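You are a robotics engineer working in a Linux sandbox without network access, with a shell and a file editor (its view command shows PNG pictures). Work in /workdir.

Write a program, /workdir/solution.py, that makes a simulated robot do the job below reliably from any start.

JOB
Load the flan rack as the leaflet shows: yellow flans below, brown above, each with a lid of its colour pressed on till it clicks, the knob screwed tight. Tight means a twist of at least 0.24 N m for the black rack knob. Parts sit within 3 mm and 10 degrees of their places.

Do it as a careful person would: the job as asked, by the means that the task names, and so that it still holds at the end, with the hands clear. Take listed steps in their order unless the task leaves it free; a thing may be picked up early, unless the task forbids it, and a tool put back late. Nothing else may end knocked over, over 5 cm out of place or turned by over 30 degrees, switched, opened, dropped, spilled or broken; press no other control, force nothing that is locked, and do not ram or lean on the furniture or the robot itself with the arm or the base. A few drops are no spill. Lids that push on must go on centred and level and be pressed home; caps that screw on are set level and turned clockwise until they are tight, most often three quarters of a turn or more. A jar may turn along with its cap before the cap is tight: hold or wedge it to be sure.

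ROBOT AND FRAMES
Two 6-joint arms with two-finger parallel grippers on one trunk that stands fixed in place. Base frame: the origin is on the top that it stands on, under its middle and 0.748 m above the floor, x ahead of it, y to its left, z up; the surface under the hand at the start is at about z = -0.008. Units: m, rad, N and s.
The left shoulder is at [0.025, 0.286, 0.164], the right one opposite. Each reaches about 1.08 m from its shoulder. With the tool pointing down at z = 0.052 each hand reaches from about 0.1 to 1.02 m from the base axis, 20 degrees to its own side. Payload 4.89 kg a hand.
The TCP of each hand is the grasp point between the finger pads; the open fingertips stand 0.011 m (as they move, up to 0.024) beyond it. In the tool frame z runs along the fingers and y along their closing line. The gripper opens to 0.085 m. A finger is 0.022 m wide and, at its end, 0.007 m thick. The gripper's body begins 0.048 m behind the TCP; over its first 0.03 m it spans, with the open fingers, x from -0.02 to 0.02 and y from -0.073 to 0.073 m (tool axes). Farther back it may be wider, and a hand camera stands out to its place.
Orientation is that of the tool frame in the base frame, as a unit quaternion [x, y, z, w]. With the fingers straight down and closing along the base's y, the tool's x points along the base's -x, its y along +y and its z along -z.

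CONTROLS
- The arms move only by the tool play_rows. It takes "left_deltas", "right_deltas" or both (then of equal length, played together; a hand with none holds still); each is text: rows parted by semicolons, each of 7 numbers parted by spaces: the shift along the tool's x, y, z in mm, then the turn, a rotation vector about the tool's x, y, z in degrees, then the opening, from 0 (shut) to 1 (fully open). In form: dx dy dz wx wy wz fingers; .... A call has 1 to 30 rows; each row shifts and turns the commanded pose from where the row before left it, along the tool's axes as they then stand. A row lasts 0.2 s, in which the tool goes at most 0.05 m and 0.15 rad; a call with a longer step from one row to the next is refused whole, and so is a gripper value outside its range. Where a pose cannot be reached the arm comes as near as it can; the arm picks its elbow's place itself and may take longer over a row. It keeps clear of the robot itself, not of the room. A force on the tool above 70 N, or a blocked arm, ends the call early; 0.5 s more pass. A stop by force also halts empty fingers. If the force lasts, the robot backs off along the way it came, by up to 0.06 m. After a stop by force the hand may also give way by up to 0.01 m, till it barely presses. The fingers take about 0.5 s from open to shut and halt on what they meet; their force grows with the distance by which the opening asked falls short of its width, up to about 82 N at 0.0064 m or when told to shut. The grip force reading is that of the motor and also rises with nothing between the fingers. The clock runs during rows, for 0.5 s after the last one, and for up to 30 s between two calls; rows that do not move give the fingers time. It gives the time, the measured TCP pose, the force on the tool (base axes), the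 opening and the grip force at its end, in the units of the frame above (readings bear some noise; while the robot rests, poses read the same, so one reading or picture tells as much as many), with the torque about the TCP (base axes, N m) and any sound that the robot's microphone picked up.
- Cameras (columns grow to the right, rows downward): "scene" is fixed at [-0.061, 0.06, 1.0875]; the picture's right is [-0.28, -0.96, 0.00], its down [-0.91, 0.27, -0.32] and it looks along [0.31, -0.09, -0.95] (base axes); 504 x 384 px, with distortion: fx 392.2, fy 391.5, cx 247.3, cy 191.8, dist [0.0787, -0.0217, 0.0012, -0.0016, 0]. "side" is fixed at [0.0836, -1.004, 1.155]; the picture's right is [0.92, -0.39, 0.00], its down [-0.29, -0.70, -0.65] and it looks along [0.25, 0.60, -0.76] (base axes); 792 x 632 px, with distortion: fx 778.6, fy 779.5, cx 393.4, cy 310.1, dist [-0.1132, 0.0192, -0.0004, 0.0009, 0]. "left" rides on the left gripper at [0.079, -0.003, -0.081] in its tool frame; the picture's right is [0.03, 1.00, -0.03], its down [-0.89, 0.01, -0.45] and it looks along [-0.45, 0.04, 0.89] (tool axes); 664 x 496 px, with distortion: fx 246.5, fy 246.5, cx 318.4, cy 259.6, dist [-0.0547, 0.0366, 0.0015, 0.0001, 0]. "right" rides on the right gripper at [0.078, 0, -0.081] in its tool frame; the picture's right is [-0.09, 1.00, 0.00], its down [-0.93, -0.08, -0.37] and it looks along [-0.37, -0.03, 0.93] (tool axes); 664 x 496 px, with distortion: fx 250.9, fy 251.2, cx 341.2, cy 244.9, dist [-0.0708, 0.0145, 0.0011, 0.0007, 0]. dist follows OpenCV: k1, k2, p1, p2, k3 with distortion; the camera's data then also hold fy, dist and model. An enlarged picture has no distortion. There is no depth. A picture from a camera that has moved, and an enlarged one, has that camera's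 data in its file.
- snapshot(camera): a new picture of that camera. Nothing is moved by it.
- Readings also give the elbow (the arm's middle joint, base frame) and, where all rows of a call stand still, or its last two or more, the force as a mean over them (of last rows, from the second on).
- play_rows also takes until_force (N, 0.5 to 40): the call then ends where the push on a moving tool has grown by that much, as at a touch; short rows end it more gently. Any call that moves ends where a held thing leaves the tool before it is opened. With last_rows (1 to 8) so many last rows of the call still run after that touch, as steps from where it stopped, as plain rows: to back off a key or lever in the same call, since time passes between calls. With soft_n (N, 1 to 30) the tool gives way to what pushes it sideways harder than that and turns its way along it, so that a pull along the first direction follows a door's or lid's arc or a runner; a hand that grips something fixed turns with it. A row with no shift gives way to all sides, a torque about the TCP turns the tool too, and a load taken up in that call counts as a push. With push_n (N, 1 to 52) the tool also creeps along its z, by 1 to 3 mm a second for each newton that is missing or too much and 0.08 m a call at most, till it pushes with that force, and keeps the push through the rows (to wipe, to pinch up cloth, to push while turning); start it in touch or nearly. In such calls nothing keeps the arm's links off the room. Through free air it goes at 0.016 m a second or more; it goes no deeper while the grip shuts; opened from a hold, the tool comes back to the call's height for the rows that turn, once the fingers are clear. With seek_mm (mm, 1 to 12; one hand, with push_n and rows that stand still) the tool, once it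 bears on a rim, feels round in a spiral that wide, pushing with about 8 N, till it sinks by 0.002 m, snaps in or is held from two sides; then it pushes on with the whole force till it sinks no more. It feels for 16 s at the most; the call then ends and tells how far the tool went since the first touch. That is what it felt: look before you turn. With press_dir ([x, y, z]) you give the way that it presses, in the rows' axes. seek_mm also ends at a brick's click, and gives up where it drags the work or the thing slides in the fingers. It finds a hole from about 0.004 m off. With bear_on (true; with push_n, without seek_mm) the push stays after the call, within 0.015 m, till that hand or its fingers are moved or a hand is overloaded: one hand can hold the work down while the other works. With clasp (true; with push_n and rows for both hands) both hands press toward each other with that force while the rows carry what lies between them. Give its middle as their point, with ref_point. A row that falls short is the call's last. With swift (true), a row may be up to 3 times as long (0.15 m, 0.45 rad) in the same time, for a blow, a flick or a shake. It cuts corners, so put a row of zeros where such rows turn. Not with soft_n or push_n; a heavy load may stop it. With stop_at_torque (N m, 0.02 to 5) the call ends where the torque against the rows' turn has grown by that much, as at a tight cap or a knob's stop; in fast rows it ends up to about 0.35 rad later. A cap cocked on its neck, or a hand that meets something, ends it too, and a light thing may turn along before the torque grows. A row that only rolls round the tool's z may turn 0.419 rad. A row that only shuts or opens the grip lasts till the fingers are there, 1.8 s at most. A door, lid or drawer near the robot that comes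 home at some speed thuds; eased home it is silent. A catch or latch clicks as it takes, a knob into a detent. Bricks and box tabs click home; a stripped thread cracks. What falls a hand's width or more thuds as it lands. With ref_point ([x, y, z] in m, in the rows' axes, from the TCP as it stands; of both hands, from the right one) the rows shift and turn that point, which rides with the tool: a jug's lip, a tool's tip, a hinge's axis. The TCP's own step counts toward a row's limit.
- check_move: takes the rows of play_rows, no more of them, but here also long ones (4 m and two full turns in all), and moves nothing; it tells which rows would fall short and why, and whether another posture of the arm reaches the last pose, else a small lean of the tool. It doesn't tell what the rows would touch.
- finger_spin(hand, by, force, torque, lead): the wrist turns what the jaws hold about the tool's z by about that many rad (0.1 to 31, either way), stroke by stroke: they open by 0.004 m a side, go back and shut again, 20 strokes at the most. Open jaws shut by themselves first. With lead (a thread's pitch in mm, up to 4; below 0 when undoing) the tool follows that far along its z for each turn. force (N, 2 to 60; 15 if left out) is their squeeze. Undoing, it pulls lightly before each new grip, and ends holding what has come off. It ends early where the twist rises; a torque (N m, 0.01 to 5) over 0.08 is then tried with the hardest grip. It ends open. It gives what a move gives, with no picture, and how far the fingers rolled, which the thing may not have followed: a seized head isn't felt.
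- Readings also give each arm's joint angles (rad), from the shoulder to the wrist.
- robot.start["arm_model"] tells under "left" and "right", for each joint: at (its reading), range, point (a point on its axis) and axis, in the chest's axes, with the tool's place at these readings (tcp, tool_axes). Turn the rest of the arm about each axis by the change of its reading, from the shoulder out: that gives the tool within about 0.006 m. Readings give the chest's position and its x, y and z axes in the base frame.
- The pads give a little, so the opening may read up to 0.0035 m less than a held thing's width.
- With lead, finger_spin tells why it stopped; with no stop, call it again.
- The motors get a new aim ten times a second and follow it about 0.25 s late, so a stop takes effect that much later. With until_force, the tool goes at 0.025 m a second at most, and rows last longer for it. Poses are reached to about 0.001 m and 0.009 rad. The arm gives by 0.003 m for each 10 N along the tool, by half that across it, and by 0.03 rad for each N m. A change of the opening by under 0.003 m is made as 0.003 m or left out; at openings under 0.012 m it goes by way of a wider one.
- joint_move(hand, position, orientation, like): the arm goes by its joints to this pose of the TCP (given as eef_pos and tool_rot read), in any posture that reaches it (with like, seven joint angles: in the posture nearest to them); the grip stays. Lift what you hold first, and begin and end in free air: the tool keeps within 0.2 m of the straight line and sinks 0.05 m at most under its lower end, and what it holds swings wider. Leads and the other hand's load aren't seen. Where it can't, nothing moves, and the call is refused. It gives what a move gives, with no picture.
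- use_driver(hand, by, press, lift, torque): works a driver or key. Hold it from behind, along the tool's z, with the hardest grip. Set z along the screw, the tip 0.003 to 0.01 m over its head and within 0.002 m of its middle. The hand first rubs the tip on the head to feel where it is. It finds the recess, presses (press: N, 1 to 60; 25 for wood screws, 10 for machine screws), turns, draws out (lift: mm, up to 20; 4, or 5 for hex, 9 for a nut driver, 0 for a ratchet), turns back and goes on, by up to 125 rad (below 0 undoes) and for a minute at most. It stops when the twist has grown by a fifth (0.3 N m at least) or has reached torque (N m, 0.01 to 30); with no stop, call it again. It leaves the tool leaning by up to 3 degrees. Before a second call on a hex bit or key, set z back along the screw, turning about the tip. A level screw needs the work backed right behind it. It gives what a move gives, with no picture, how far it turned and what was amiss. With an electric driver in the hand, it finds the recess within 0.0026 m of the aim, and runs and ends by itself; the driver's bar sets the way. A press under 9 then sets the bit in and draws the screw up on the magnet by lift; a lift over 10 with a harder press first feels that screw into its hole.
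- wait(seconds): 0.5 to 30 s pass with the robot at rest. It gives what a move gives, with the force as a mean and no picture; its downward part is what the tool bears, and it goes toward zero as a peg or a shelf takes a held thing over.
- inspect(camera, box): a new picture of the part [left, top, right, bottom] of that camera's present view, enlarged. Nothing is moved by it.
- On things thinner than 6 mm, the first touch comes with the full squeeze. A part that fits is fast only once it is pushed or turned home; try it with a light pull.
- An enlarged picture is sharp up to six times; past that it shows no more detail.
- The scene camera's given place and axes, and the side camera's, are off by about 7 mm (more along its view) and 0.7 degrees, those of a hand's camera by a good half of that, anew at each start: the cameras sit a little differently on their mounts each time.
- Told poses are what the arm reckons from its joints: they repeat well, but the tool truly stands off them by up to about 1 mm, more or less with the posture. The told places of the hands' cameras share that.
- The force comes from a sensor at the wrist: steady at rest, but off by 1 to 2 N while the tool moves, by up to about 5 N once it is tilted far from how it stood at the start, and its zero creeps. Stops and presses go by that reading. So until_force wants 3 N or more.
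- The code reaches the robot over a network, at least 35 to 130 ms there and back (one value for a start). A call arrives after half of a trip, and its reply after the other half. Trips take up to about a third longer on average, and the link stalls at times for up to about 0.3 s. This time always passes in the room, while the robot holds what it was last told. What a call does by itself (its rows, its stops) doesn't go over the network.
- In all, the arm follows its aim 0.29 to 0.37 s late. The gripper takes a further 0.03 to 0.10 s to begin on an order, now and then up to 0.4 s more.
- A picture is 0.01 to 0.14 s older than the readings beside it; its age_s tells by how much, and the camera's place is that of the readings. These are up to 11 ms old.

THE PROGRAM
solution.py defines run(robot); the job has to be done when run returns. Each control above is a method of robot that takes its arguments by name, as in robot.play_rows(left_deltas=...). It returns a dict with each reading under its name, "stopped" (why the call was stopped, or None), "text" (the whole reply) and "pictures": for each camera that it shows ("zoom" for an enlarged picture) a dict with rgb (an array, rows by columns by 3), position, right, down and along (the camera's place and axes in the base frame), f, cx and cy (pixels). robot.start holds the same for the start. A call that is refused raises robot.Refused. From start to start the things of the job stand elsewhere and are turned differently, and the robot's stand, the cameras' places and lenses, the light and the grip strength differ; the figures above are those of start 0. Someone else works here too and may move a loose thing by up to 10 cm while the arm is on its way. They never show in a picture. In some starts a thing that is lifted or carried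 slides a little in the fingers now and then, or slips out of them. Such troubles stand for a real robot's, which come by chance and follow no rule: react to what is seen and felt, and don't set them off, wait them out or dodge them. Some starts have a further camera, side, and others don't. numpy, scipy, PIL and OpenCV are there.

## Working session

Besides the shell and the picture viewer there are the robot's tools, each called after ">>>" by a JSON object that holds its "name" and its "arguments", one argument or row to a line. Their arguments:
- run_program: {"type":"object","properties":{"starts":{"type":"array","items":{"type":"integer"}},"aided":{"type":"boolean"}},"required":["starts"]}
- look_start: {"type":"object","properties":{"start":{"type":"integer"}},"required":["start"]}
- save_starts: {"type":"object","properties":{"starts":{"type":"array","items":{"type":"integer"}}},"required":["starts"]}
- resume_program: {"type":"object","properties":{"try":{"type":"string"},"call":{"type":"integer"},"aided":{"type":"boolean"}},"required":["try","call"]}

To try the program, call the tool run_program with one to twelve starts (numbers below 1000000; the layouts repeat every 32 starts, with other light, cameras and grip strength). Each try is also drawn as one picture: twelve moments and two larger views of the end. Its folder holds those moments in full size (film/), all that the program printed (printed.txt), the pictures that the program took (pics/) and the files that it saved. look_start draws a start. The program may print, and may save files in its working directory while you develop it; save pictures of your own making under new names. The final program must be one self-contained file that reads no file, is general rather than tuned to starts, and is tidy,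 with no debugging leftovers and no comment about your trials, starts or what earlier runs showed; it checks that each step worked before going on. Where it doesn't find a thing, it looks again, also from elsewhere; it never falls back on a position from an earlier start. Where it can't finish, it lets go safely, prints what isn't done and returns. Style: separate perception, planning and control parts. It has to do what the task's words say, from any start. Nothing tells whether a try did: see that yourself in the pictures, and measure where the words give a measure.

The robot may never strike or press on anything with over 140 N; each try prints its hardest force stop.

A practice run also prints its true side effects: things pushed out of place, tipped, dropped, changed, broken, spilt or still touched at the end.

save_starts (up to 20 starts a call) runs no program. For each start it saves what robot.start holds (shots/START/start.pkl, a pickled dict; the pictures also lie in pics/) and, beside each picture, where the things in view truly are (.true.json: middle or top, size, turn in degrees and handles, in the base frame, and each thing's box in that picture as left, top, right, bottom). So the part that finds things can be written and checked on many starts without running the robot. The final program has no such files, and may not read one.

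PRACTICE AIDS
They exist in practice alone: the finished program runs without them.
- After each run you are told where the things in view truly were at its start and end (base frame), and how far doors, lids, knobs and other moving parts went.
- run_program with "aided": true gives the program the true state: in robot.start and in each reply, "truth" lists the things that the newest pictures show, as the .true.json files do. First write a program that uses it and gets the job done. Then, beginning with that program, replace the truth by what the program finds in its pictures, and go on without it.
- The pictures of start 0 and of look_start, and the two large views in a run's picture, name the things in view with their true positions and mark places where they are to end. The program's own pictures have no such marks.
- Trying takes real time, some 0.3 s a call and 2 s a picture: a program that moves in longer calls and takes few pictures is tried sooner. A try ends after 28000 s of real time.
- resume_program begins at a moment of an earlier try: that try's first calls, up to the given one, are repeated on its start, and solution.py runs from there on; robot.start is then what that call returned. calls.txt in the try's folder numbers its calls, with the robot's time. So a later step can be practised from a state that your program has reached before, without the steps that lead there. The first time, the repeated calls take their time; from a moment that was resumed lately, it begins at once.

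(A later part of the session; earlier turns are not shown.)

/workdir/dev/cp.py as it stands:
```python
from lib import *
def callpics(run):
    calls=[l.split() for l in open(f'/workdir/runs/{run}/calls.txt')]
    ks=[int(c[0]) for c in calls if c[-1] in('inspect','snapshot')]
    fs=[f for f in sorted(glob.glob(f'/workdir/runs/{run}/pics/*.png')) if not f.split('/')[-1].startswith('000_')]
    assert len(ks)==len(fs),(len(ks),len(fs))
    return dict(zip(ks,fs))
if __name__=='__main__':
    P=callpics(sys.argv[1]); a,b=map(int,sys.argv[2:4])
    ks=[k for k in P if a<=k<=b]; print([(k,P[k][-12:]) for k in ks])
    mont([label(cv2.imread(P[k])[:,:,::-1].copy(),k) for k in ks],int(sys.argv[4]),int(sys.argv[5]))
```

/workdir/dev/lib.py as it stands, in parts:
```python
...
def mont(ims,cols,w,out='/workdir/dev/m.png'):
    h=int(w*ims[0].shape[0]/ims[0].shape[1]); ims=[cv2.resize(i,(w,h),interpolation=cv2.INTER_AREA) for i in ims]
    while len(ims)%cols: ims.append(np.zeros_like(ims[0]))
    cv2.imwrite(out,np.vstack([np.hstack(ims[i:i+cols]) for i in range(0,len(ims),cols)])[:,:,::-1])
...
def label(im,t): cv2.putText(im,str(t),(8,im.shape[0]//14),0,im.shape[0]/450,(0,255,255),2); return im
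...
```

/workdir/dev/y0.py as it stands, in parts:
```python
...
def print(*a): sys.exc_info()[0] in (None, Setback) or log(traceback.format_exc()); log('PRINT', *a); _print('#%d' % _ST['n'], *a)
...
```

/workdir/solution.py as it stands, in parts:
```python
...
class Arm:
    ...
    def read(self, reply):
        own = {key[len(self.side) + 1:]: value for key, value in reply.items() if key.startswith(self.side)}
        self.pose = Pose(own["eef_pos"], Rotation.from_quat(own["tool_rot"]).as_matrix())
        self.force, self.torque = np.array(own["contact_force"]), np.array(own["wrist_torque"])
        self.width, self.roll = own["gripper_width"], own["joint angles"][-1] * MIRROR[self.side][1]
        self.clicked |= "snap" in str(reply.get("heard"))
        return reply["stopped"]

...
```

>>> {"name": "run_program", "arguments": {
  "starts": [2058,2060,2061,2062,2063,2064,2066,2070,2079,2080,2081,2083]
}}

```text
start 2058: the program ran to its end; ended at 926 s after 443 calls; force stops 0; side effects: none; picture: runs/051_start2058/film.png
truly, at the start (base frame, m): rack foot middle [0.285, 0.033, 0.071], turned -94.0 degrees; three-cup tier middle [0.531, 0.269, 0.025], turned -86.0 degrees; three-cup tier middle [0.485, -0.31, 0.025], turned -139.0 degrees; egg flan middle [0.287, 0.281, 0.025], turned 134.0 degrees; egg flan middle [0.241, 0.186, 0.025], turned -97.0 degrees; egg flan middle [0.304, 0.337, 0.025], turned -91.0 degrees; coffee flan middle [0.364, 0.175, 0.025], turned -95.0 degrees; coffee flan middle [0.377, 0.235, 0.025], turned 1.0 degrees; coffee flan middle [0.375, 0.312, 0.025], turned 133.0 degrees; spoked lid guard middle [0.443, 0.049, 0.007], turned -97.0 degrees; yellow flan lid middle [0.178, -0.295, 0.01],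 turned -63.0 degrees; yellow flan lid middle [0.207, -0.211, 0.01], turned 144.0 degrees; yellow flan lid middle [0.201, -0.128, 0.01], turned -117.0 degrees; brown flan lid middle [0.276, -0.263, 0.01], turned -89.0 degrees; brown flan lid middle [0.242, -0.346, 0.01], turned -101.0 degrees; brown flan lid middle [0.307, -0.131, 0.014], turned -112.0 degrees
truly, at the end (base frame, m): rack foot middle [0.285, 0.035, 0.071], turned -94.0 degrees; three-cup tier middle [0.296, 0.034, 0.036], turned -95.0 degrees; three-cup tier middle [0.295, 0.034, 0.089], turned -95.0 degrees; egg flan middle [0.261, -0.001, 0.034], turned 133.0 degrees; egg flan middle [0.328, 0.032, 0.034], turned -8.0 degrees; egg flan middle [0.267, 0.074, 0.034], turned 29.0 degrees; coffee flan middle [0.259, -0.001, 0.086], turned -98.0 degrees; coffee flan middle [0.265, 0.074, 0.086], turned -78.0 degrees; coffee flan middle [0.327, 0.031, 0.086], turned 133.0 degrees; spoked lid guard middle [0.284, 0.035, 0.123], turned -95.0 degrees; yellow flan lid middle [0.328, 0.032, 0.052], turned -63.0 degrees; yellow flan lid middle [0.267, 0.074, 0.052], turned -137.0 degrees; yellow flan lid middle [0.261, -0.001, 0.052], turned 153.0 degrees; brown flan lid middle [0.265, 0.074, 0.105], turned -88.0 degrees; brown flan lid middle [0.259, -0.001, 0.105], turned -101.0 degrees; brown flan lid middle [0.327, 0.031, 0.105], turned -93.0 degrees
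The rack is loaded and the knob is tight.

start 2060: the program ran to its end; ended at 974 s after 443 calls; force stops 0; side effects: none; picture: runs/051_start2060/film.png
truly, at the start (base frame, m): rack foot middle [0.283, 0.006, 0.07], turned -97.0 degrees; three-cup tier middle [0.598, 0.3, 0.024], turned 161.0 degrees; three-cup tier middle [0.529, -0.397, 0.024], turned -165.0 degrees; egg flan middle [0.421, 0.344, 0.023], turned 69.0 degrees; egg flan middle [0.298, 0.256, 0.023], turned -98.0 degrees; egg flan middle [0.371, 0.163, 0.023], turned -98.0 degrees; coffee flan middle [0.32, 0.356, 0.023], turned 175.0 degrees; coffee flan middle [0.396, 0.236, 0.023], turned 0.0 degrees; coffee flan middle [0.287, 0.174, 0.023], turned -98.0 degrees; spoked lid guard middle [0.44, 0.023, 0.006], turned 178.0 degrees; yellow flan lid middle [0.209, -0.338, 0.013], turned -47.0 degrees; yellow flan lid middle [0.314, -0.232, 0.009], turned -98.0 degrees; yellow flan lid middle [0.242, -0.138, 0.009], turned -98.0 degrees; brown flan lid middle [0.303, -0.314, 0.009], turned -98.0 degrees; brown flan lid middle [0.223, -0.203, 0.009], turned -136.0 degrees; brown flan lid middle [0.325, -0.149, 0.009], turned -98.0 degrees
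truly, at the end (base frame, m): rack foot middle [0.283, 0.007, 0.07], turned -98.0 degrees; three-cup tier middle [0.277, -0.002, 0.035], turned 141.0 degrees; three-cup tier middle [0.277, -0.002, 0.088], turned 142.0 degrees; egg flan middle [0.267, 0.047, 0.033], turned 179.0 degrees; egg flan middle [0.326, 0.0, 0.033], turned -10.0 degrees; egg flan middle [0.256, -0.028, 0.033], turned -80.0 degrees; coffee flan middle [0.257, -0.028, 0.085], turned -166.0 degrees; coffee flan middle [0.326, 0.001, 0.085], turned 0.0 degrees; coffee flan middle [0.267, 0.047, 0.085], turned -169.0 degrees; spoked lid guard middle [0.282, 0.007, 0.122], turned -158.0 degrees; yellow flan lid middle [0.326, 0.0, 0.051], turned -48.0 degrees; yellow flan lid middle [0.267, 0.047, 0.051], turned -13.0 degrees; yellow flan lid middle [0.256, -0.028, 0.051], turned -137.0 degrees; brown flan lid middle [0.326, 0.001, 0.104], turned -99.0 degrees; brown flan lid middle [0.257, -0.028, 0.104], turned -116.0 degrees; brown flan lid middle [0.267, 0.047, 0.104], turned -48.0 degrees
The rack is loaded and the knob is tight.

start 2061: the program ran to its end; ended at 1008 s after 433 calls; force stops 0; side effects: none; picture: runs/051_start2061/film.png
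truly, at the start (base frame, m): rack foot middle [0.272, 0.046, 0.071], turned -92.0 degrees; three-cup tier middle [0.582, 0.332, 0.023], turned -97.0 degrees; three-cup tier middle [0.47, -0.295, 0.023], turned 1.0 degrees; egg flan middle [0.28, 0.293, 0.023], turned -9.0 degrees; egg flan middle [0.351, 0.302, 0.023], turned 128.0 degrees; egg flan middle [0.27, 0.231, 0.023], turned 22.0 degrees; coffee flan middle [0.277, 0.398, 0.023], turned 58.0 degrees; coffee flan middle [0.4, 0.394, 0.023], turned 85.0 degrees; coffee flan middle [0.339, 0.229, 0.023], turned 6.0 degrees; spoked lid guard middle [0.457, 0.098, 0.005], turned -104.0 degrees; yellow flan lid middle [0.224, -0.261, 0.008], turned 118.0 degrees; yellow flan lid middle [0.312, -0.204, 0.008], turned -57.0 degrees; yellow flan lid middle [0.3, -0.276, 0.008], turned 71.0 degrees; brown flan lid middle [0.243, -0.131, 0.008], turned -178.0 degrees; brown flan lid middle [0.121, -0.235, 0.002], turned 174.0 degrees; brown flan lid middle [0.322, -0.103, 0.008], turned -176.0 degrees
truly, at the end (base frame, m): rack foot middle [0.272, 0.047, 0.071], turned -92.0 degrees; three-cup tier middle [0.283, 0.047, 0.035], turned -92.0 degrees; three-cup tier middle [0.267, 0.057, 0.09], turned 28.0 degrees; egg flan middle [0.317, 0.046, 0.032], turned 91.0 degrees; egg flan middle [0.251, 0.087, 0.032], turned -92.0 degrees; egg flan middle [0.248, 0.009, 0.032], turned 11.0 degrees; coffee flan middle [0.317, 0.045, 0.087], turned 57.0 degrees; coffee flan middle [0.248, 0.009, 0.087], turned 103.0 degrees; coffee flan middle [0.252, 0.086, 0.087], turned -55.0 degrees; spoked lid guard middle [0.272, 0.047, 0.126], turned -93.0 degrees; yellow flan lid middle [0.317, 0.046, 0.051], turned 119.0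 degrees; yellow flan lid middle [0.251, 0.087, 0.051], turned 13.0 degrees; yellow flan lid middle [0.248, 0.009, 0.051], turned -129.0 degrees; brown flan lid middle [0.248, 0.009, 0.106], turned -179.0 degrees; brown flan lid middle [0.317, 0.045, 0.106], turned 172.0 degrees; brown flan lid middle [0.252, 0.086, 0.106], turned -106.0 degrees
The rack is loaded and the knob is tight.

start 2062: the program ran to its end; ended at 1163 s after 540 calls; force stops 0; side effects: none; picture: runs/051_start2062/film.png
truly, at the start (base frame, m): rack foot middle [0.258, -0.026, 0.068], turned -97.0 degrees; three-cup tier middle [0.455, 0.282, 0.02], turned 130.0 degrees; three-cup tier middle [0.508, -0.339, 0.02], turned -173.0 degrees; egg flan middle [0.311, 0.263, 0.02], turned 29.0 degrees; egg flan middle [0.242, 0.143, 0.02], turned 110.0 degrees; egg flan middle [0.226, 0.28, 0.02], turned 71.0 degrees; coffee flan middle [0.235, 0.211, 0.02], turned 67.0 degrees; coffee flan middle [0.339, 0.198, 0.02], turned -102.0 degrees; coffee flan middle [0.329, 0.135, 0.02], turned 134.0 degrees; spoked lid guard middle [0.423, 0.055, 0.002], turned -85.0 degrees; yellow flan lid middle [0.276, -0.395, 0.009], turned -77.0 degrees; yellow flan lid middle [0.325, -0.15, 0.011], turned -19.0 degrees; yellow flan lid middle [0.206, -0.207, 0.005], turned -3.0 degrees; brown flan lid middle [0.355, -0.397, 0.011], turned -61.0 degrees; brown flan lid middle [0.246, -0.289, 0.005], turned -76.0 degrees; brown flan lid middle [0.339, -0.26, 0.005], turned 171.0 degrees
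truly, at the end (base frame, m): rack foot middle [0.257, -0.027, 0.068], turned -98.0 degrees; three-cup tier middle [0.25, -0.035, 0.032], turned 141.0 degrees; three-cup tier middle [0.268, -0.029, 0.086], turned -98.0 degrees; egg flan middle [0.23, -0.062, 0.03], turned -61.0 degrees; egg flan middle [0.241, 0.015, 0.03], turned -51.0 degrees; egg flan middle [0.301, -0.033, 0.03], turned 91.0 degrees; coffee flan middle [0.301, -0.033, 0.083], turned 66.0 degrees; coffee flan middle [0.241, 0.014, 0.083], turned 176.0 degrees; coffee flan middle [0.23, -0.062, 0.083], turned 132.0 degrees; spoked lid guard middle [0.258, -0.027, 0.121], turned -99.0 degrees; yellow flan lid middle [0.241, 0.015, 0.048], turned 3.0 degrees; yellow flan lid middle [0.301, -0.033, 0.048], turned -10.0 degrees; yellow flan lid middle [0.23, -0.062, 0.048], turned -83.0 degrees; brown flan lid middle [0.23, -0.062, 0.102], turned -31.0 degrees; brown flan lid middle [0.301, -0.033, 0.102], turned -78.0 degrees; brown flan lid middle [0.241, 0.014, 0.102], turned -119.0 degrees
The rack is loaded and the knob is tight.

start 2063: the program ran to its end; ended at 1267 s after 577 calls; force stops 0; side effects: none; picture: runs/051_start2063/film.png
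truly, at the start (base frame, m): rack foot middle [0.294, -0.024, 0.072], turned -82.0 degrees; three-cup tier middle [0.633, 0.254, 0.025], turned -123.0 degrees; three-cup tier middle [0.507, -0.37, 0.025], turned -162.0 degrees; egg flan middle [0.374, 0.349, 0.025], turned 128.0 degrees; egg flan middle [0.313, 0.251, 0.025], turned 58.0 degrees; egg flan middle [0.262, 0.178, 0.025], turned 69.0 degrees; coffee flan middle [0.31, 0.358, 0.025], turned 169.0 degrees; coffee flan middle [0.41, 0.264, 0.025], turned -135.0 degrees; coffee flan middle [0.38, 0.176, 0.025], turned -133.0 degrees; spoked lid guard middle [0.453, 0.057, 0.007], turned -99.0 degrees; yellow flan lid middle [0.204, -0.351, 0.011], turned -13.0 degrees; yellow flan lid middle [0.333, -0.257, 0.011], turned -59.0 degrees; yellow flan lid middle [0.308, -0.342, 0.011], turned -47.0 degrees; brown flan lid middle [0.329, -0.188, 0.011], turned -84.0 degrees; brown flan lid middle [0.137, -0.256, 0.004], turned -67.0 degrees; brown flan lid middle [0.221, -0.149, 0.011], turned 76.0 degrees
truly, at the end (base frame, m): rack foot middle [0.294, -0.024, 0.072], turned -82.0 degrees; three-cup tier middle [0.306, -0.023, 0.09], turned -82.0 degrees; three-cup tier middle [0.291, -0.034, 0.037], turned 158.0 degrees; egg flan middle [0.268, 0.01, 0.034], turned -71.0 degrees; egg flan middle [0.338, -0.018, 0.034], turned 48.0 degrees; egg flan middle [0.279, -0.065, 0.034], turned -11.0 degrees; coffee flan middle [0.278, -0.065, 0.088], turned 156.0 degrees; coffee flan middle [0.268, 0.011, 0.088], turned -134.0 degrees; coffee flan middle [0.339, -0.018, 0.088], turned -66.0 degrees; spoked lid guard middle [0.294, -0.024, 0.125], turned -82.0 degrees; yellow flan lid middle [0.279, -0.065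, 0.053], turned -154.0 degrees; yellow flan lid middle [0.268, 0.01, 0.053], turned 92.0 degrees; yellow flan lid middle [0.338, -0.018, 0.053], turned -47.0 degrees; brown flan lid middle [0.278, -0.065, 0.106], turned -65.0 degrees; brown flan lid middle [0.339, -0.018, 0.106], turned -68.0 degrees; brown flan lid middle [0.268, 0.011, 0.106], turned 77.0 degrees
Setback: the yellow lid slipped out of the fingers
Setback: the tier slipped out of the fingers
The rack is loaded and the knob is tight.

start 2064: the program ran to its end; ended at 1107 s after 493 calls; force stops 0; side effects: none; picture: runs/051_start2064/film.png
truly, at the start (base frame, m): rack foot middle [0.302, -0.063, 0.07], turned -69.0 degrees; three-cup tier middle [0.572, 0.266, 0.024], turned 127.0 degrees; three-cup tier middle [0.568, -0.37, 0.024], turned 106.0 degrees; egg flan middle [0.382, 0.31, 0.027], turned -75.0 degrees; egg flan middle [0.278, 0.172, 0.024], turned 40.0 degrees; egg flan middle [0.357, 0.205, 0.024], turned 38.0 degrees; coffee flan middle [0.303, 0.27, 0.024], turned 3.0 degrees; coffee flan middle [0.38, 0.107, 0.024], turned -155.0 degrees; coffee flan middle [0.278, 0.109, 0.024], turned -178.0 degrees; spoked lid guard middle [0.438, -0.017, 0.005], turned -105.0 degrees; yellow flan lid middle [0.244, -0.192, 0.009], turned 137.0 degrees; yellow flan lid middle [0.361, -0.318, 0.009], turned -34.0 degrees; yellow flan lid middle [0.285, -0.28, 0.009], turned -14.0 degrees; brown flan lid middle [0.36, -0.392, 0.009], turned -70.0 degrees; brown flan lid middle [0.368, -0.207, 0.009], turned -178.0 degrees; brown flan lid middle [0.268, -0.387, 0.009], turned -59.0 degrees
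truly, at the end (base frame, m): rack foot middle [0.301, -0.063, 0.07], turned -69.0 degrees; three-cup tier middle [0.3, -0.074, 0.088], turned 171.0 degrees; three-cup tier middle [0.3, -0.074, 0.035], turned 170.0 degrees; egg flan middle [0.343, -0.047, 0.033], turned -75.0 degrees; egg flan middle [0.268, -0.035, 0.033], turned -79.0 degrees; egg flan middle [0.294, -0.106, 0.033], turned -42.0 degrees; coffee flan middle [0.267, -0.036, 0.086], turned -5.0 degrees; coffee flan middle [0.294, -0.107, 0.086], turned -95.0 degrees; coffee flan middle [0.343, -0.047, 0.086], turned -178.0 degrees; spoked lid guard middle [0.302, -0.063, 0.124], turned -128.0 degrees; yellow flan lid middle [0.268, -0.035, 0.051], turned -10.0 degrees; yellow flan lid middle [0.294, -0.106, 0.051], turned -70.0 degrees; yellow flan lid middle [0.343, -0.047, 0.051], turned -13.0 degrees; brown flan lid middle [0.267, -0.036, 0.105], turned 0.0 degrees; brown flan lid middle [0.294, -0.107, 0.105], turned -168.0 degrees; brown flan lid middle [0.343, -0.047, 0.105], turned -59.0 degrees
Setback: the tier slipped out of the fingers
The rack is loaded and the knob is tight.

start 2066: the program ran to its end; ended at 1167 s after 560 calls; force stops 0; side effects: none; picture: runs/051_start2066/film.png
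truly, at the start (base frame, m): rack foot middle [0.269, 0.035, 0.066], turned -105.0 degrees; three-cup tier middle [0.576, 0.275, 0.021], turned -113.0 degrees; three-cup tier middle [0.413, -0.313, 0.021], turned 77.0 degrees; egg flan middle [0.283, 0.313, 0.021], turned -102.0 degrees; egg flan middle [0.271, 0.187, 0.021], turned -153.0 degrees; egg flan middle [0.355, 0.165, 0.021], turned 22.0 degrees; coffee flan middle [0.33, 0.377, 0.021], turned -138.0 degrees; coffee flan middle [0.346, 0.272, 0.021], turned 35.0 degrees; coffee flan middle [0.406, 0.349, 0.021], turned 122.0 degrees; spoked lid guard middle [0.445, 0.063, 0.003], turned -111.0 degrees; yellow flan lid middle [0.163, -0.301, 0.01], turned 139.0 degrees; yellow flan lid middle [0.279, -0.279, 0.006], turned 133.0 degrees; yellow flan lid middle [0.19, -0.191, 0.006], turned -17.0 degrees; brown flan lid middle [0.288, -0.197, 0.006], turned 150.0 degrees; brown flan lid middle [0.295, -0.111, 0.006], turned 8.0 degrees; brown flan lid middle [0.197, -0.109, 0.006], turned 32.0 degrees
truly, at the end (base frame, m): rack foot middle [0.269, 0.036, 0.066], turned -105.0 degrees; three-cup tier middle [0.28, 0.033, 0.032], turned -107.0 degrees; three-cup tier middle [0.262, 0.029, 0.084], turned 134.0 degrees; egg flan middle [0.239, 0.008, 0.03], turned -112.0 degrees; egg flan middle [0.311, 0.024, 0.03], turned -85.0 degrees; egg flan middle [0.261, 0.078, 0.03], turned 133.0 degrees; coffee flan middle [0.31, 0.025, 0.082], turned -89.0 degrees; coffee flan middle [0.26, 0.078, 0.082], turned 37.0 degrees; coffee flan middle [0.239, 0.007, 0.082], turned 113.0 degrees; spoked lid guard middle [0.27, 0.036, 0.118], turned -108.0 degrees; yellow flan lid middle [0.311, 0.024, 0.048],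 turned 137.0 degrees; yellow flan lid middle [0.261, 0.078, 0.048], turned -147.0 degrees; yellow flan lid middle [0.239, 0.008, 0.048], turned 43.0 degrees; brown flan lid middle [0.239, 0.007, 0.1], turned 166.0 degrees; brown flan lid middle [0.26, 0.078, 0.1], turned 78.0 degrees; brown flan lid middle [0.31, 0.025, 0.1], turned 31.0 degrees
Setback: the tier is not where it was
Setback: the brown flan slipped out of the fingers
The rack is loaded and the knob is tight.

start 2070: the program ran to its end; ended at 944 s after 425 calls; force stops 0; side effects: none; picture: runs/051_start2070/film.png
truly, at the start (base frame, m): rack foot middle [0.245, -0.091, 0.068], turned -93.0 degrees; three-cup tier middle [0.489, 0.21, 0.021], turned -159.0 degrees; three-cup tier middle [0.5, -0.436, 0.021], turned -31.0 degrees; egg flan middle [0.328, 0.176, 0.021], turned -61.0 degrees; egg flan middle [0.223, 0.165, 0.021], turned 167.0 degrees; egg flan middle [0.318, 0.05, 0.021], turned 20.0 degrees; coffee flan middle [0.231, 0.272, 0.021], turned -147.0 degrees; coffee flan middle [0.328, 0.27, 0.021], turned 92.0 degrees; coffee flan middle [0.223, 0.06, 0.021], turned -163.0 degrees; spoked lid guard middle [0.416, -0.03, 0.004], turned -107.0 degrees; yellow flan lid middle [0.313, -0.403, 0.007], turned -14.0 degrees; yellow flan lid middle [0.195, -0.352, 0.007], turned -31.0 degrees; yellow flan lid middle [0.196, -0.248, 0.007], turned 163.0 degrees; brown flan lid middle [0.214, -0.429, 0.007], turned 164.0 degrees; brown flan lid middle [0.299, -0.339, 0.007], turned 9.0 degrees; brown flan lid middle [0.305, -0.267, 0.007], turned 78.0 degrees
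truly, at the end (base frame, m): rack foot middle [0.245, -0.092, 0.068], turned -95.0 degrees; three-cup tier middle [0.239, -0.101, 0.033], turned 145.0 degrees; three-cup tier middle [0.241, -0.082, 0.086], turned 25.0 degrees; egg flan middle [0.227, -0.053, 0.03], turned 148.0 degrees; egg flan middle [0.22, -0.128, 0.03], turned 54.0 degrees; egg flan middle [0.288, -0.097, 0.03], turned 29.0 degrees; coffee flan middle [0.288, -0.096, 0.083], turned -147.0 degrees; coffee flan middle [0.227, -0.052, 0.083], turned 51.0 degrees; coffee flan middle [0.22, -0.128, 0.083], turned -144.0 degrees; spoked lid guard middle [0.244, -0.092, 0.121], turned -97.0 degrees; yellow flan lid middle [0.22, -0.128, 0.049], turned -85.0 degrees; yellow flan lid middle [0.288, -0.097, 0.049], turned -32.0 degrees; yellow flan lid middle [0.227, -0.053, 0.049], turned -119.0 degrees; brown flan lid middle [0.288, -0.096, 0.102], turned 162.0 degrees; brown flan lid middle [0.227, -0.052, 0.102], turned 8.0 degrees; brown flan lid middle [0.22, -0.128, 0.102], turned 147.0 degrees
The rack is loaded and the knob is tight.

start 2079: the program ran to its end; ended at 1327 s after 624 calls; force stops 0; side effects: none; picture: runs/051_start2079/film.png
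truly, at the start (base frame, m): rack foot middle [0.23, 0.025, 0.07], turned -5.0 degrees; three-cup tier middle [0.548, 0.317, 0.021], turned -83.0 degrees; three-cup tier middle [0.564, -0.305, 0.021], turned -81.0 degrees; egg flan middle [0.362, 0.33, 0.02], turned 121.0 degrees; egg flan middle [0.234, 0.278, 0.02], turned 164.0 degrees; egg flan middle [0.239, 0.17, 0.02], turned 119.0 degrees; coffee flan middle [0.363, 0.251, 0.02], turned -121.0 degrees; coffee flan middle [0.328, 0.172, 0.02], turned 34.0 degrees; coffee flan middle [0.248, 0.343, 0.02], turned 173.0 degrees; spoked lid guard middle [0.424, 0.083, 0.002], turned -94.0 degrees; yellow flan lid middle [0.215, -0.233, 0.004], turned -161.0 degrees; yellow flan lid middle [0.315, -0.161, 0.004], turned 82.0 degrees; yellow flan lid middle [0.208, -0.164, 0.004], turned 68.0 degrees; brown flan lid middle [0.342, -0.322, 0.004], turned 149.0 degrees; brown flan lid middle [0.248, -0.345, 0.007], turned 89.0 degrees; brown flan lid middle [0.332, -0.247, 0.004], turned 129.0 degrees
truly, at the end (base frame, m): rack foot middle [0.23, 0.026, 0.07], turned -5.0 degrees; three-cup tier middle [0.24, 0.019, 0.033], turned -125.0 degrees; three-cup tier middle [0.24, 0.019, 0.088], turned -125.0 degrees; egg flan middle [0.234, 0.072, 0.03], turned -79.0 degrees; egg flan middle [0.268, -0.001, 0.03], turned -177.0 degrees; egg flan middle [0.189, 0.006, 0.03], turned 68.0 degrees; coffee flan middle [0.189, 0.006, 0.086], turned -121.0 degrees; coffee flan middle [0.235, 0.071, 0.086], turned -26.0 degrees; coffee flan middle [0.268, -0.001, 0.086], turned 173.0 degrees; spoked lid guard middle [0.231, 0.026, 0.125], turned -67.0 degrees; yellow flan lid middle [0.268, -0.001, 0.05], turned -161.0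 degrees; yellow flan lid middle [0.234, 0.072, 0.05], turned -176.0 degrees; yellow flan lid middle [0.189, 0.006, 0.05], turned -113.0 degrees; brown flan lid middle [0.189, 0.006, 0.105], turned 169.0 degrees; brown flan lid middle [0.268, -0.001, 0.105], turned 91.0 degrees; brown flan lid middle [0.235, 0.071, 0.105], turned -161.0 degrees
Setback: the jaws did not close on the yellow flan alone
Setback: the jaws did not close on the yellow flan alone
Setback: the jaws did not close on the brown lid alone
The rack is loaded and the knob is tight.

start 2080: the program ran to its end; ended at 1141 s after 533 calls; force stops 0; side effects: none; picture: runs/051_start2080/film.png
truly, at the start (base frame, m): rack foot middle [0.203, -0.091, 0.068], turned 105.0 degrees; three-cup tier middle [0.462, 0.256, 0.02], turned -86.0 degrees; three-cup tier middle [0.574, -0.408, 0.02], turned -52.0 degrees; egg flan middle [0.205, 0.262, 0.019], turned 29.0 degrees; egg flan middle [0.281, 0.122, 0.019], turned -82.0 degrees; egg flan middle [0.28, 0.025, 0.019], turned 142.0 degrees; coffee flan middle [0.295, 0.266, 0.019], turned 0.0 degrees; coffee flan middle [0.186, 0.176, 0.019], turned -44.0 degrees; coffee flan middle [0.186, 0.075, 0.019], turned 97.0 degrees; spoked lid guard middle [0.412, -0.039, 0.001], turned -81.0 degrees; yellow flan lid middle [0.289, -0.437, 0.004], turned -125.0 degrees; yellow flan lid middle [0.372, -0.404, 0.004], turned 75.0 degrees; yellow flan lid middle [0.244, -0.239, 0.004], turned -85.0 degrees; brown flan lid middle [0.33, -0.338, 0.004], turned -141.0 degrees; brown flan lid middle [0.163, -0.299, -0.002], turned -7.0 degrees; brown flan lid middle [0.319, -0.259, 0.004], turned 110.0 degrees
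truly, at the end (base frame, m): rack foot middle [0.203, -0.091, 0.068], turned 105.0 degrees; three-cup tier middle [0.212, -0.098, 0.031], turned -134.0 degrees; three-cup tier middle [0.206, -0.079, 0.086], turned -14.0 degrees; egg flan middle [0.236, -0.121, 0.029], turned 9.0 degrees; egg flan middle [0.16, -0.103, 0.029], turned 142.0 degrees; egg flan middle [0.214, -0.046, 0.029], turned -167.0 degrees; coffee flan middle [0.214, -0.046, 0.084], turned 49.0 degrees; coffee flan middle [0.16, -0.102, 0.084], turned -45.0 degrees; coffee flan middle [0.236, -0.122, 0.084], turned 87.0 degrees; spoked lid guard middle [0.203, -0.091, 0.123], turned -74.0 degrees; yellow flan lid middle [0.214, -0.046, 0.048], turned -115.0 degrees; yellow flan lid middle [0.236, -0.121, 0.048], turned 55.0 degrees; yellow flan lid middle [0.16, -0.103, 0.048], turned -24.0 degrees; brown flan lid middle [0.236, -0.122, 0.103], turned 149.0 degrees; brown flan lid middle [0.214, -0.046, 0.103], turned 5.0 degrees; brown flan lid middle [0.16, -0.102, 0.103], turned 112.0 degrees
Setback: the jaws did not close on the yellow lid alone
The rack is loaded and the knob is tight.

start 2081: the program ran to its end; ended at 1074 s after 500 calls; force stops 0; side effects: none; picture: runs/051_start2081/film.png
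truly, at the start (base frame, m): rack foot middle [0.313, -0.019, 0.065], turned -79.0 degrees; three-cup tier middle [0.491, 0.304, 0.018], turned -79.0 degrees; three-cup tier middle [0.576, -0.296, 0.018], turned -82.0 degrees; egg flan middle [0.349, 0.234, 0.017], turned -72.0 degrees; egg flan middle [0.255, 0.217, 0.017], turned -163.0 degrees; egg flan middle [0.294, 0.134, 0.017], turned 118.0 degrees; coffee flan middle [0.234, 0.296, 0.017], turned -33.0 degrees; coffee flan middle [0.325, 0.328, 0.017], turned 47.0 degrees; coffee flan middle [0.382, 0.155, 0.017], turned 105.0 degrees; spoked lid guard middle [0.468, 0.059, -0.001], turned -67.0 degrees; yellow flan lid middle [0.414, -0.25, 0.002], turned -158.0 degrees; yellow flan lid middle [0.43, -0.33, 0.002], turned 99.0 degrees; yellow flan lid middle [0.341, -0.352, 0.002], turned -47.0 degrees; brown flan lid middle [0.287, -0.204, 0.002], turned -78.0 degrees; brown flan lid middle [0.312, -0.279, 0.002], turned 46.0 degrees; brown flan lid middle [0.364, -0.185, 0.002], turned 55.0 degrees
truly, at the end (base frame, m): rack foot middle [0.312, -0.02, 0.065], turned -79.0 degrees; three-cup tier middle [0.324, -0.017, 0.029], turned -80.0 degrees; three-cup tier middle [0.322, -0.017, 0.084], turned -79.0 degrees; egg flan middle [0.284, 0.014, 0.027], turned 49.0 degrees; egg flan middle [0.298, -0.062, 0.027], turned -173.0 degrees; egg flan middle [0.357, -0.011, 0.027], turned -114.0 degrees; coffee flan middle [0.355, -0.01, 0.081], turned -33.0 degrees; coffee flan middle [0.297, -0.062, 0.081], turned -17.0 degrees; coffee flan middle [0.282, 0.014, 0.081], turned 83.0 degrees; spoked lid guard middle [0.312, -0.02, 0.12], turned -78.0 degrees; yellow flan lid middle [0.298, -0.062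, 0.046], turned 72.0 degrees; yellow flan lid middle [0.284, 0.014, 0.046], turned -131.0 degrees; yellow flan lid middle [0.357, -0.011, 0.046], turned -47.0 degrees; brown flan lid middle [0.297, -0.062, 0.1], turned -8.0 degrees; brown flan lid middle [0.282, 0.014, 0.1], turned 40.0 degrees; brown flan lid middle [0.355, -0.01, 0.1], turned 56.0 degrees
Setback: the yellow flan slipped out of the fingers
The rack is loaded and the knob is tight.

start 2083: the program ran to its end; ended at 1034 s after 460 calls; force stops 0; side effects: none; picture: runs/051_start2083/film.png
truly, at the start (base frame, m): rack foot middle [0.285, -0.063, 0.073], turned -78.0 degrees; three-cup tier middle [0.558, 0.229, 0.026], turned -65.0 degrees; three-cup tier middle [0.529, -0.455, 0.026], turned 112.0 degrees; egg flan middle [0.241, 0.058, 0.025], turned -101.0 degrees; egg flan middle [0.252, 0.151, 0.025], turned -14.0 degrees; egg flan middle [0.351, 0.241, 0.025], turned -80.0 degrees; coffee flan middle [0.255, 0.228, 0.025], turned 162.0 degrees; coffee flan middle [0.32, 0.153, 0.025], turned 176.0 degrees; coffee flan middle [0.353, 0.064, 0.025], turned -48.0 degrees; spoked lid guard middle [0.448, -0.016, 0.008], turned -102.0 degrees; yellow flan lid middle [0.327, -0.435, 0.011], turned 75.0 degrees; yellow flan lid middle [0.287, -0.342, 0.011], turned -152.0 degrees; yellow flan lid middle [0.319, -0.238, 0.011], turned 109.0 degrees; brown flan lid middle [0.392, -0.369, 0.011], turned 99.0 degrees; brown flan lid middle [0.194, -0.415, 0.005], turned -107.0 degrees; brown flan lid middle [0.218, -0.291, 0.011], turned -170.0 degrees
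truly, at the end (base frame, m): rack foot middle [0.285, -0.061, 0.073], turned -82.0 degrees; three-cup tier middle [0.296, -0.06, 0.037], turned -82.0 degrees; three-cup tier middle [0.281, -0.072, 0.09], turned 158.0 degrees; egg flan middle [0.328, -0.055, 0.035], turned -116.0 degrees; egg flan middle [0.258, -0.027, 0.035], turned -178.0 degrees; egg flan middle [0.268, -0.102, 0.035], turned -174.0 degrees; coffee flan middle [0.269, -0.102, 0.088], turned -152.0 degrees; coffee flan middle [0.328, -0.055, 0.088], turned 171.0 degrees; coffee flan middle [0.258, -0.027, 0.088], turned -73.0 degrees; spoked lid guard middle [0.284, -0.062, 0.126], turned -83.0 degrees; yellow flan lid middle [0.268, -0.102, 0.053], turned -99.0 degrees; yellow flan lid middle [0.328, -0.055, 0.053], turned -155.0 degrees; yellow flan lid middle [0.258, -0.027, 0.053], turned -146.0 degrees; brown flan lid middle [0.258, -0.027, 0.107], turned 155.0 degrees; brown flan lid middle [0.328, -0.055, 0.107], turned -111.0 degrees; brown flan lid middle [0.269, -0.102, 0.107], turned -144.0 degrees
The rack is loaded and the knob is tight.
```

```bash
cd /workdir/dev && cat > t86.py <<'E'
from lib import *
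R=sorted(glob.glob('/workdir/runs/051_*')); rd=lambda f,r:label(cv2.imread(f)[:,:,::-1].copy(),r[-4:])
mont([rd(sorted(glob.glob(r+'/pics/*.png'))[-1],r) for r in R],4,380,'/workdir/dev/m.png')
mont([rd(sorted(glob.glob(r+'/film/*.png'))[-1],r) for r in R],4,400,'/workdir/dev/m2.png')
for r in R:
    c=[l.split() for l in open(r+'/calls.txt')]
    print(r[-4:],'spins at',[x[0] for x in c if x[-1]=='finger_spin'],'of',len(c), open(r+'/solution.py').read()==open('/workdir/solution.py').read())
E
python t86.py; md5sum ../solution.py
```

```text
2058 spins at ['379', '390'] of 443 True
2060 spins at ['391', '402'] of 443 True
2061 spins at ['371', '382', '393'] of 433 True
2062 spins at ['372', '383', '394', '501'] of 540 True
2063 spins at ['504', '515', '526'] of 577 True
2064 spins at ['430', '441', '452'] of 493 True
2066 spins at ['510', '521'] of 560 True
2070 spins at ['372', '383'] of 425 True
2079 spins at ['573', '584'] of 624 True
2080 spins at ['478', '489'] of 533 True
2081 spins at ['435', '446', '457'] of 500 True
2083 spins at ['386', '397', '408'] of 460 True
7522cf70e7d72d71657a3f677e450c8b  ../solution.py
```

View /workdir/dev/m.png

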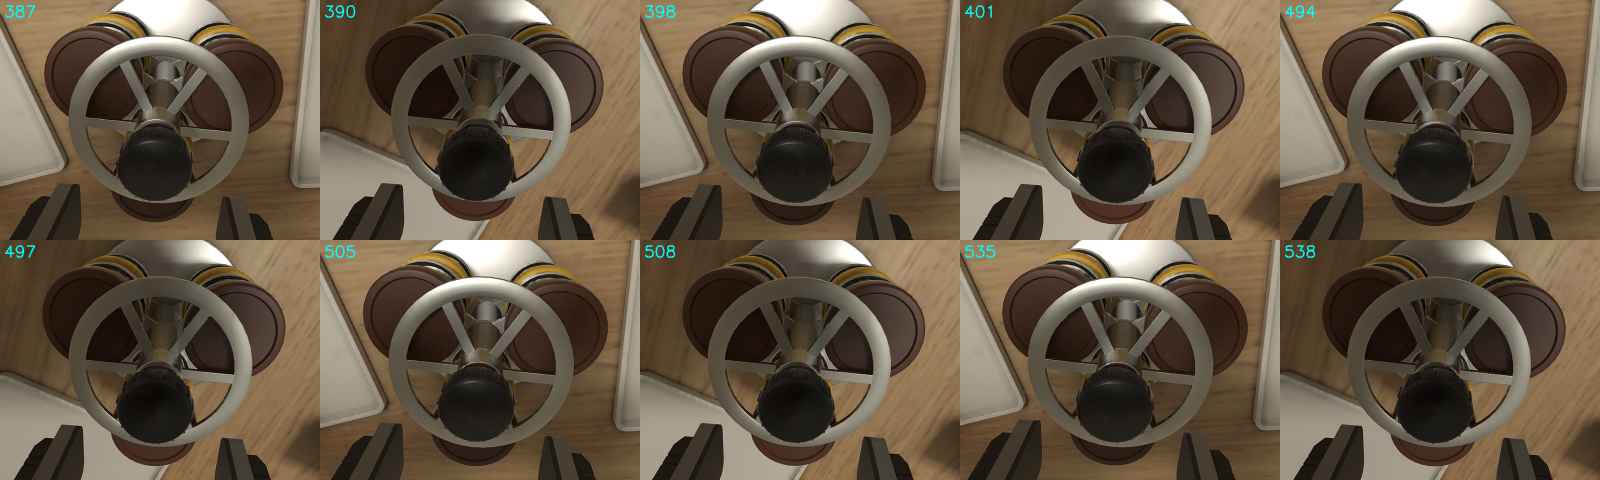

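View /workdir/dev/m2.png

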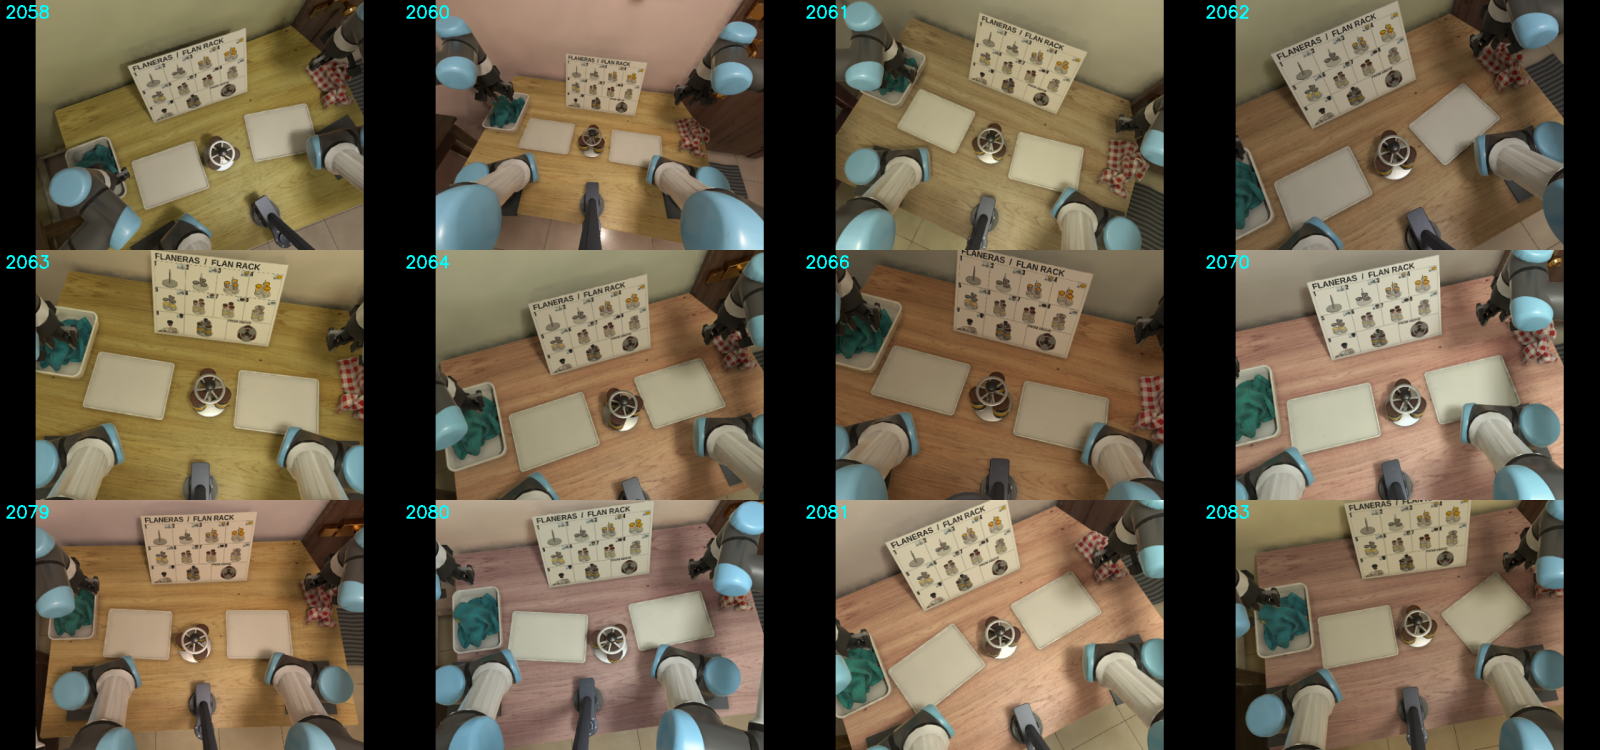

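```bash
cd /workdir/dev && md5sum ../solution.py && cmp ../solution.py ../runs/051_start2062/solution.py && python cp.py 051_start2062 384 540 5 320; cat ../runs/051_*/printed.txt | sort | uniq -c
```

```text
7522cf70e7d72d71657a3f677e450c8b  ../solution.py
[(387, '434_zoom.png'), (390, '437_zoom.png'), (398, '446_zoom.png'), (401, '449_zoom.png'), (494, '545_zoom.png'), (497, '548_zoom.png'), (505, '557_zoom.png'), (508, '560_zoom.png'), (535, '588_zoom.png'), (538, '591_zoom.png')]
      1 Setback: the brown flan slipped out of the fingers
      1 Setback: the jaws did not close on the brown lid alone
      2 Setback: the jaws did not close on the yellow flan alone
      1 Setback: the jaws did not close on the yellow lid alone
      1 Setback: the tier is not where it was
      2 Setback: the tier slipped out of the fingers
      1 Setback: the yellow flan slipped out of the fingers
      1 Setback: the yellow lid slipped out of the fingers
     12 The rack is loaded and the knob is tight.
```

View /workdir/dev/m.png

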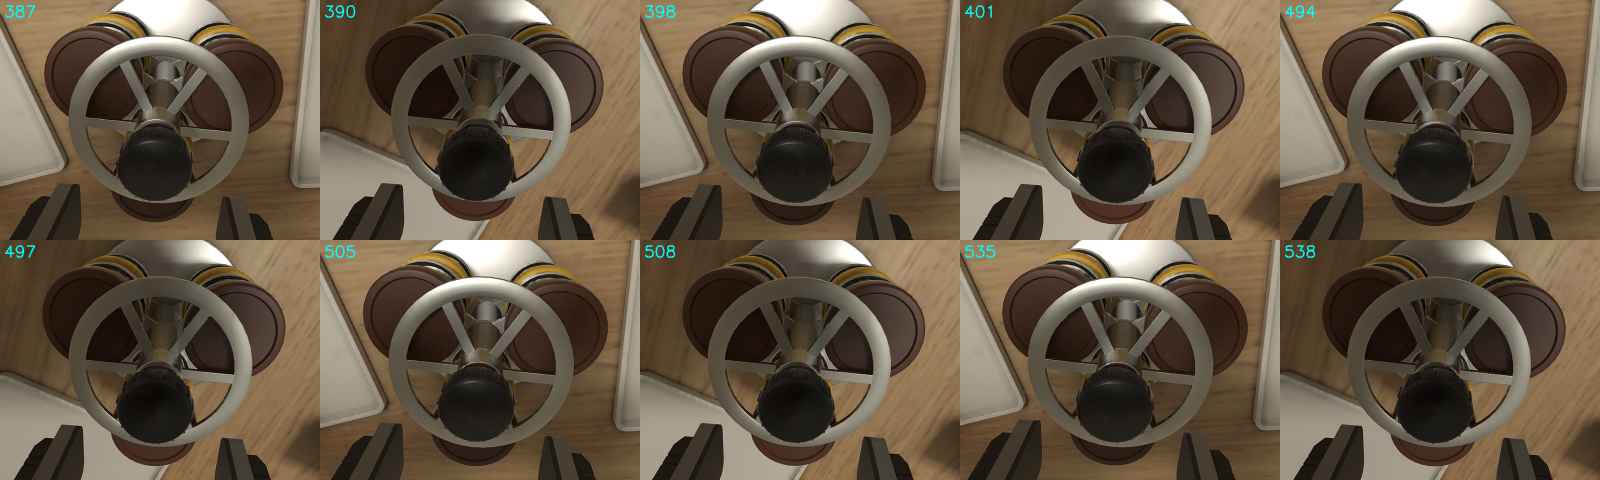

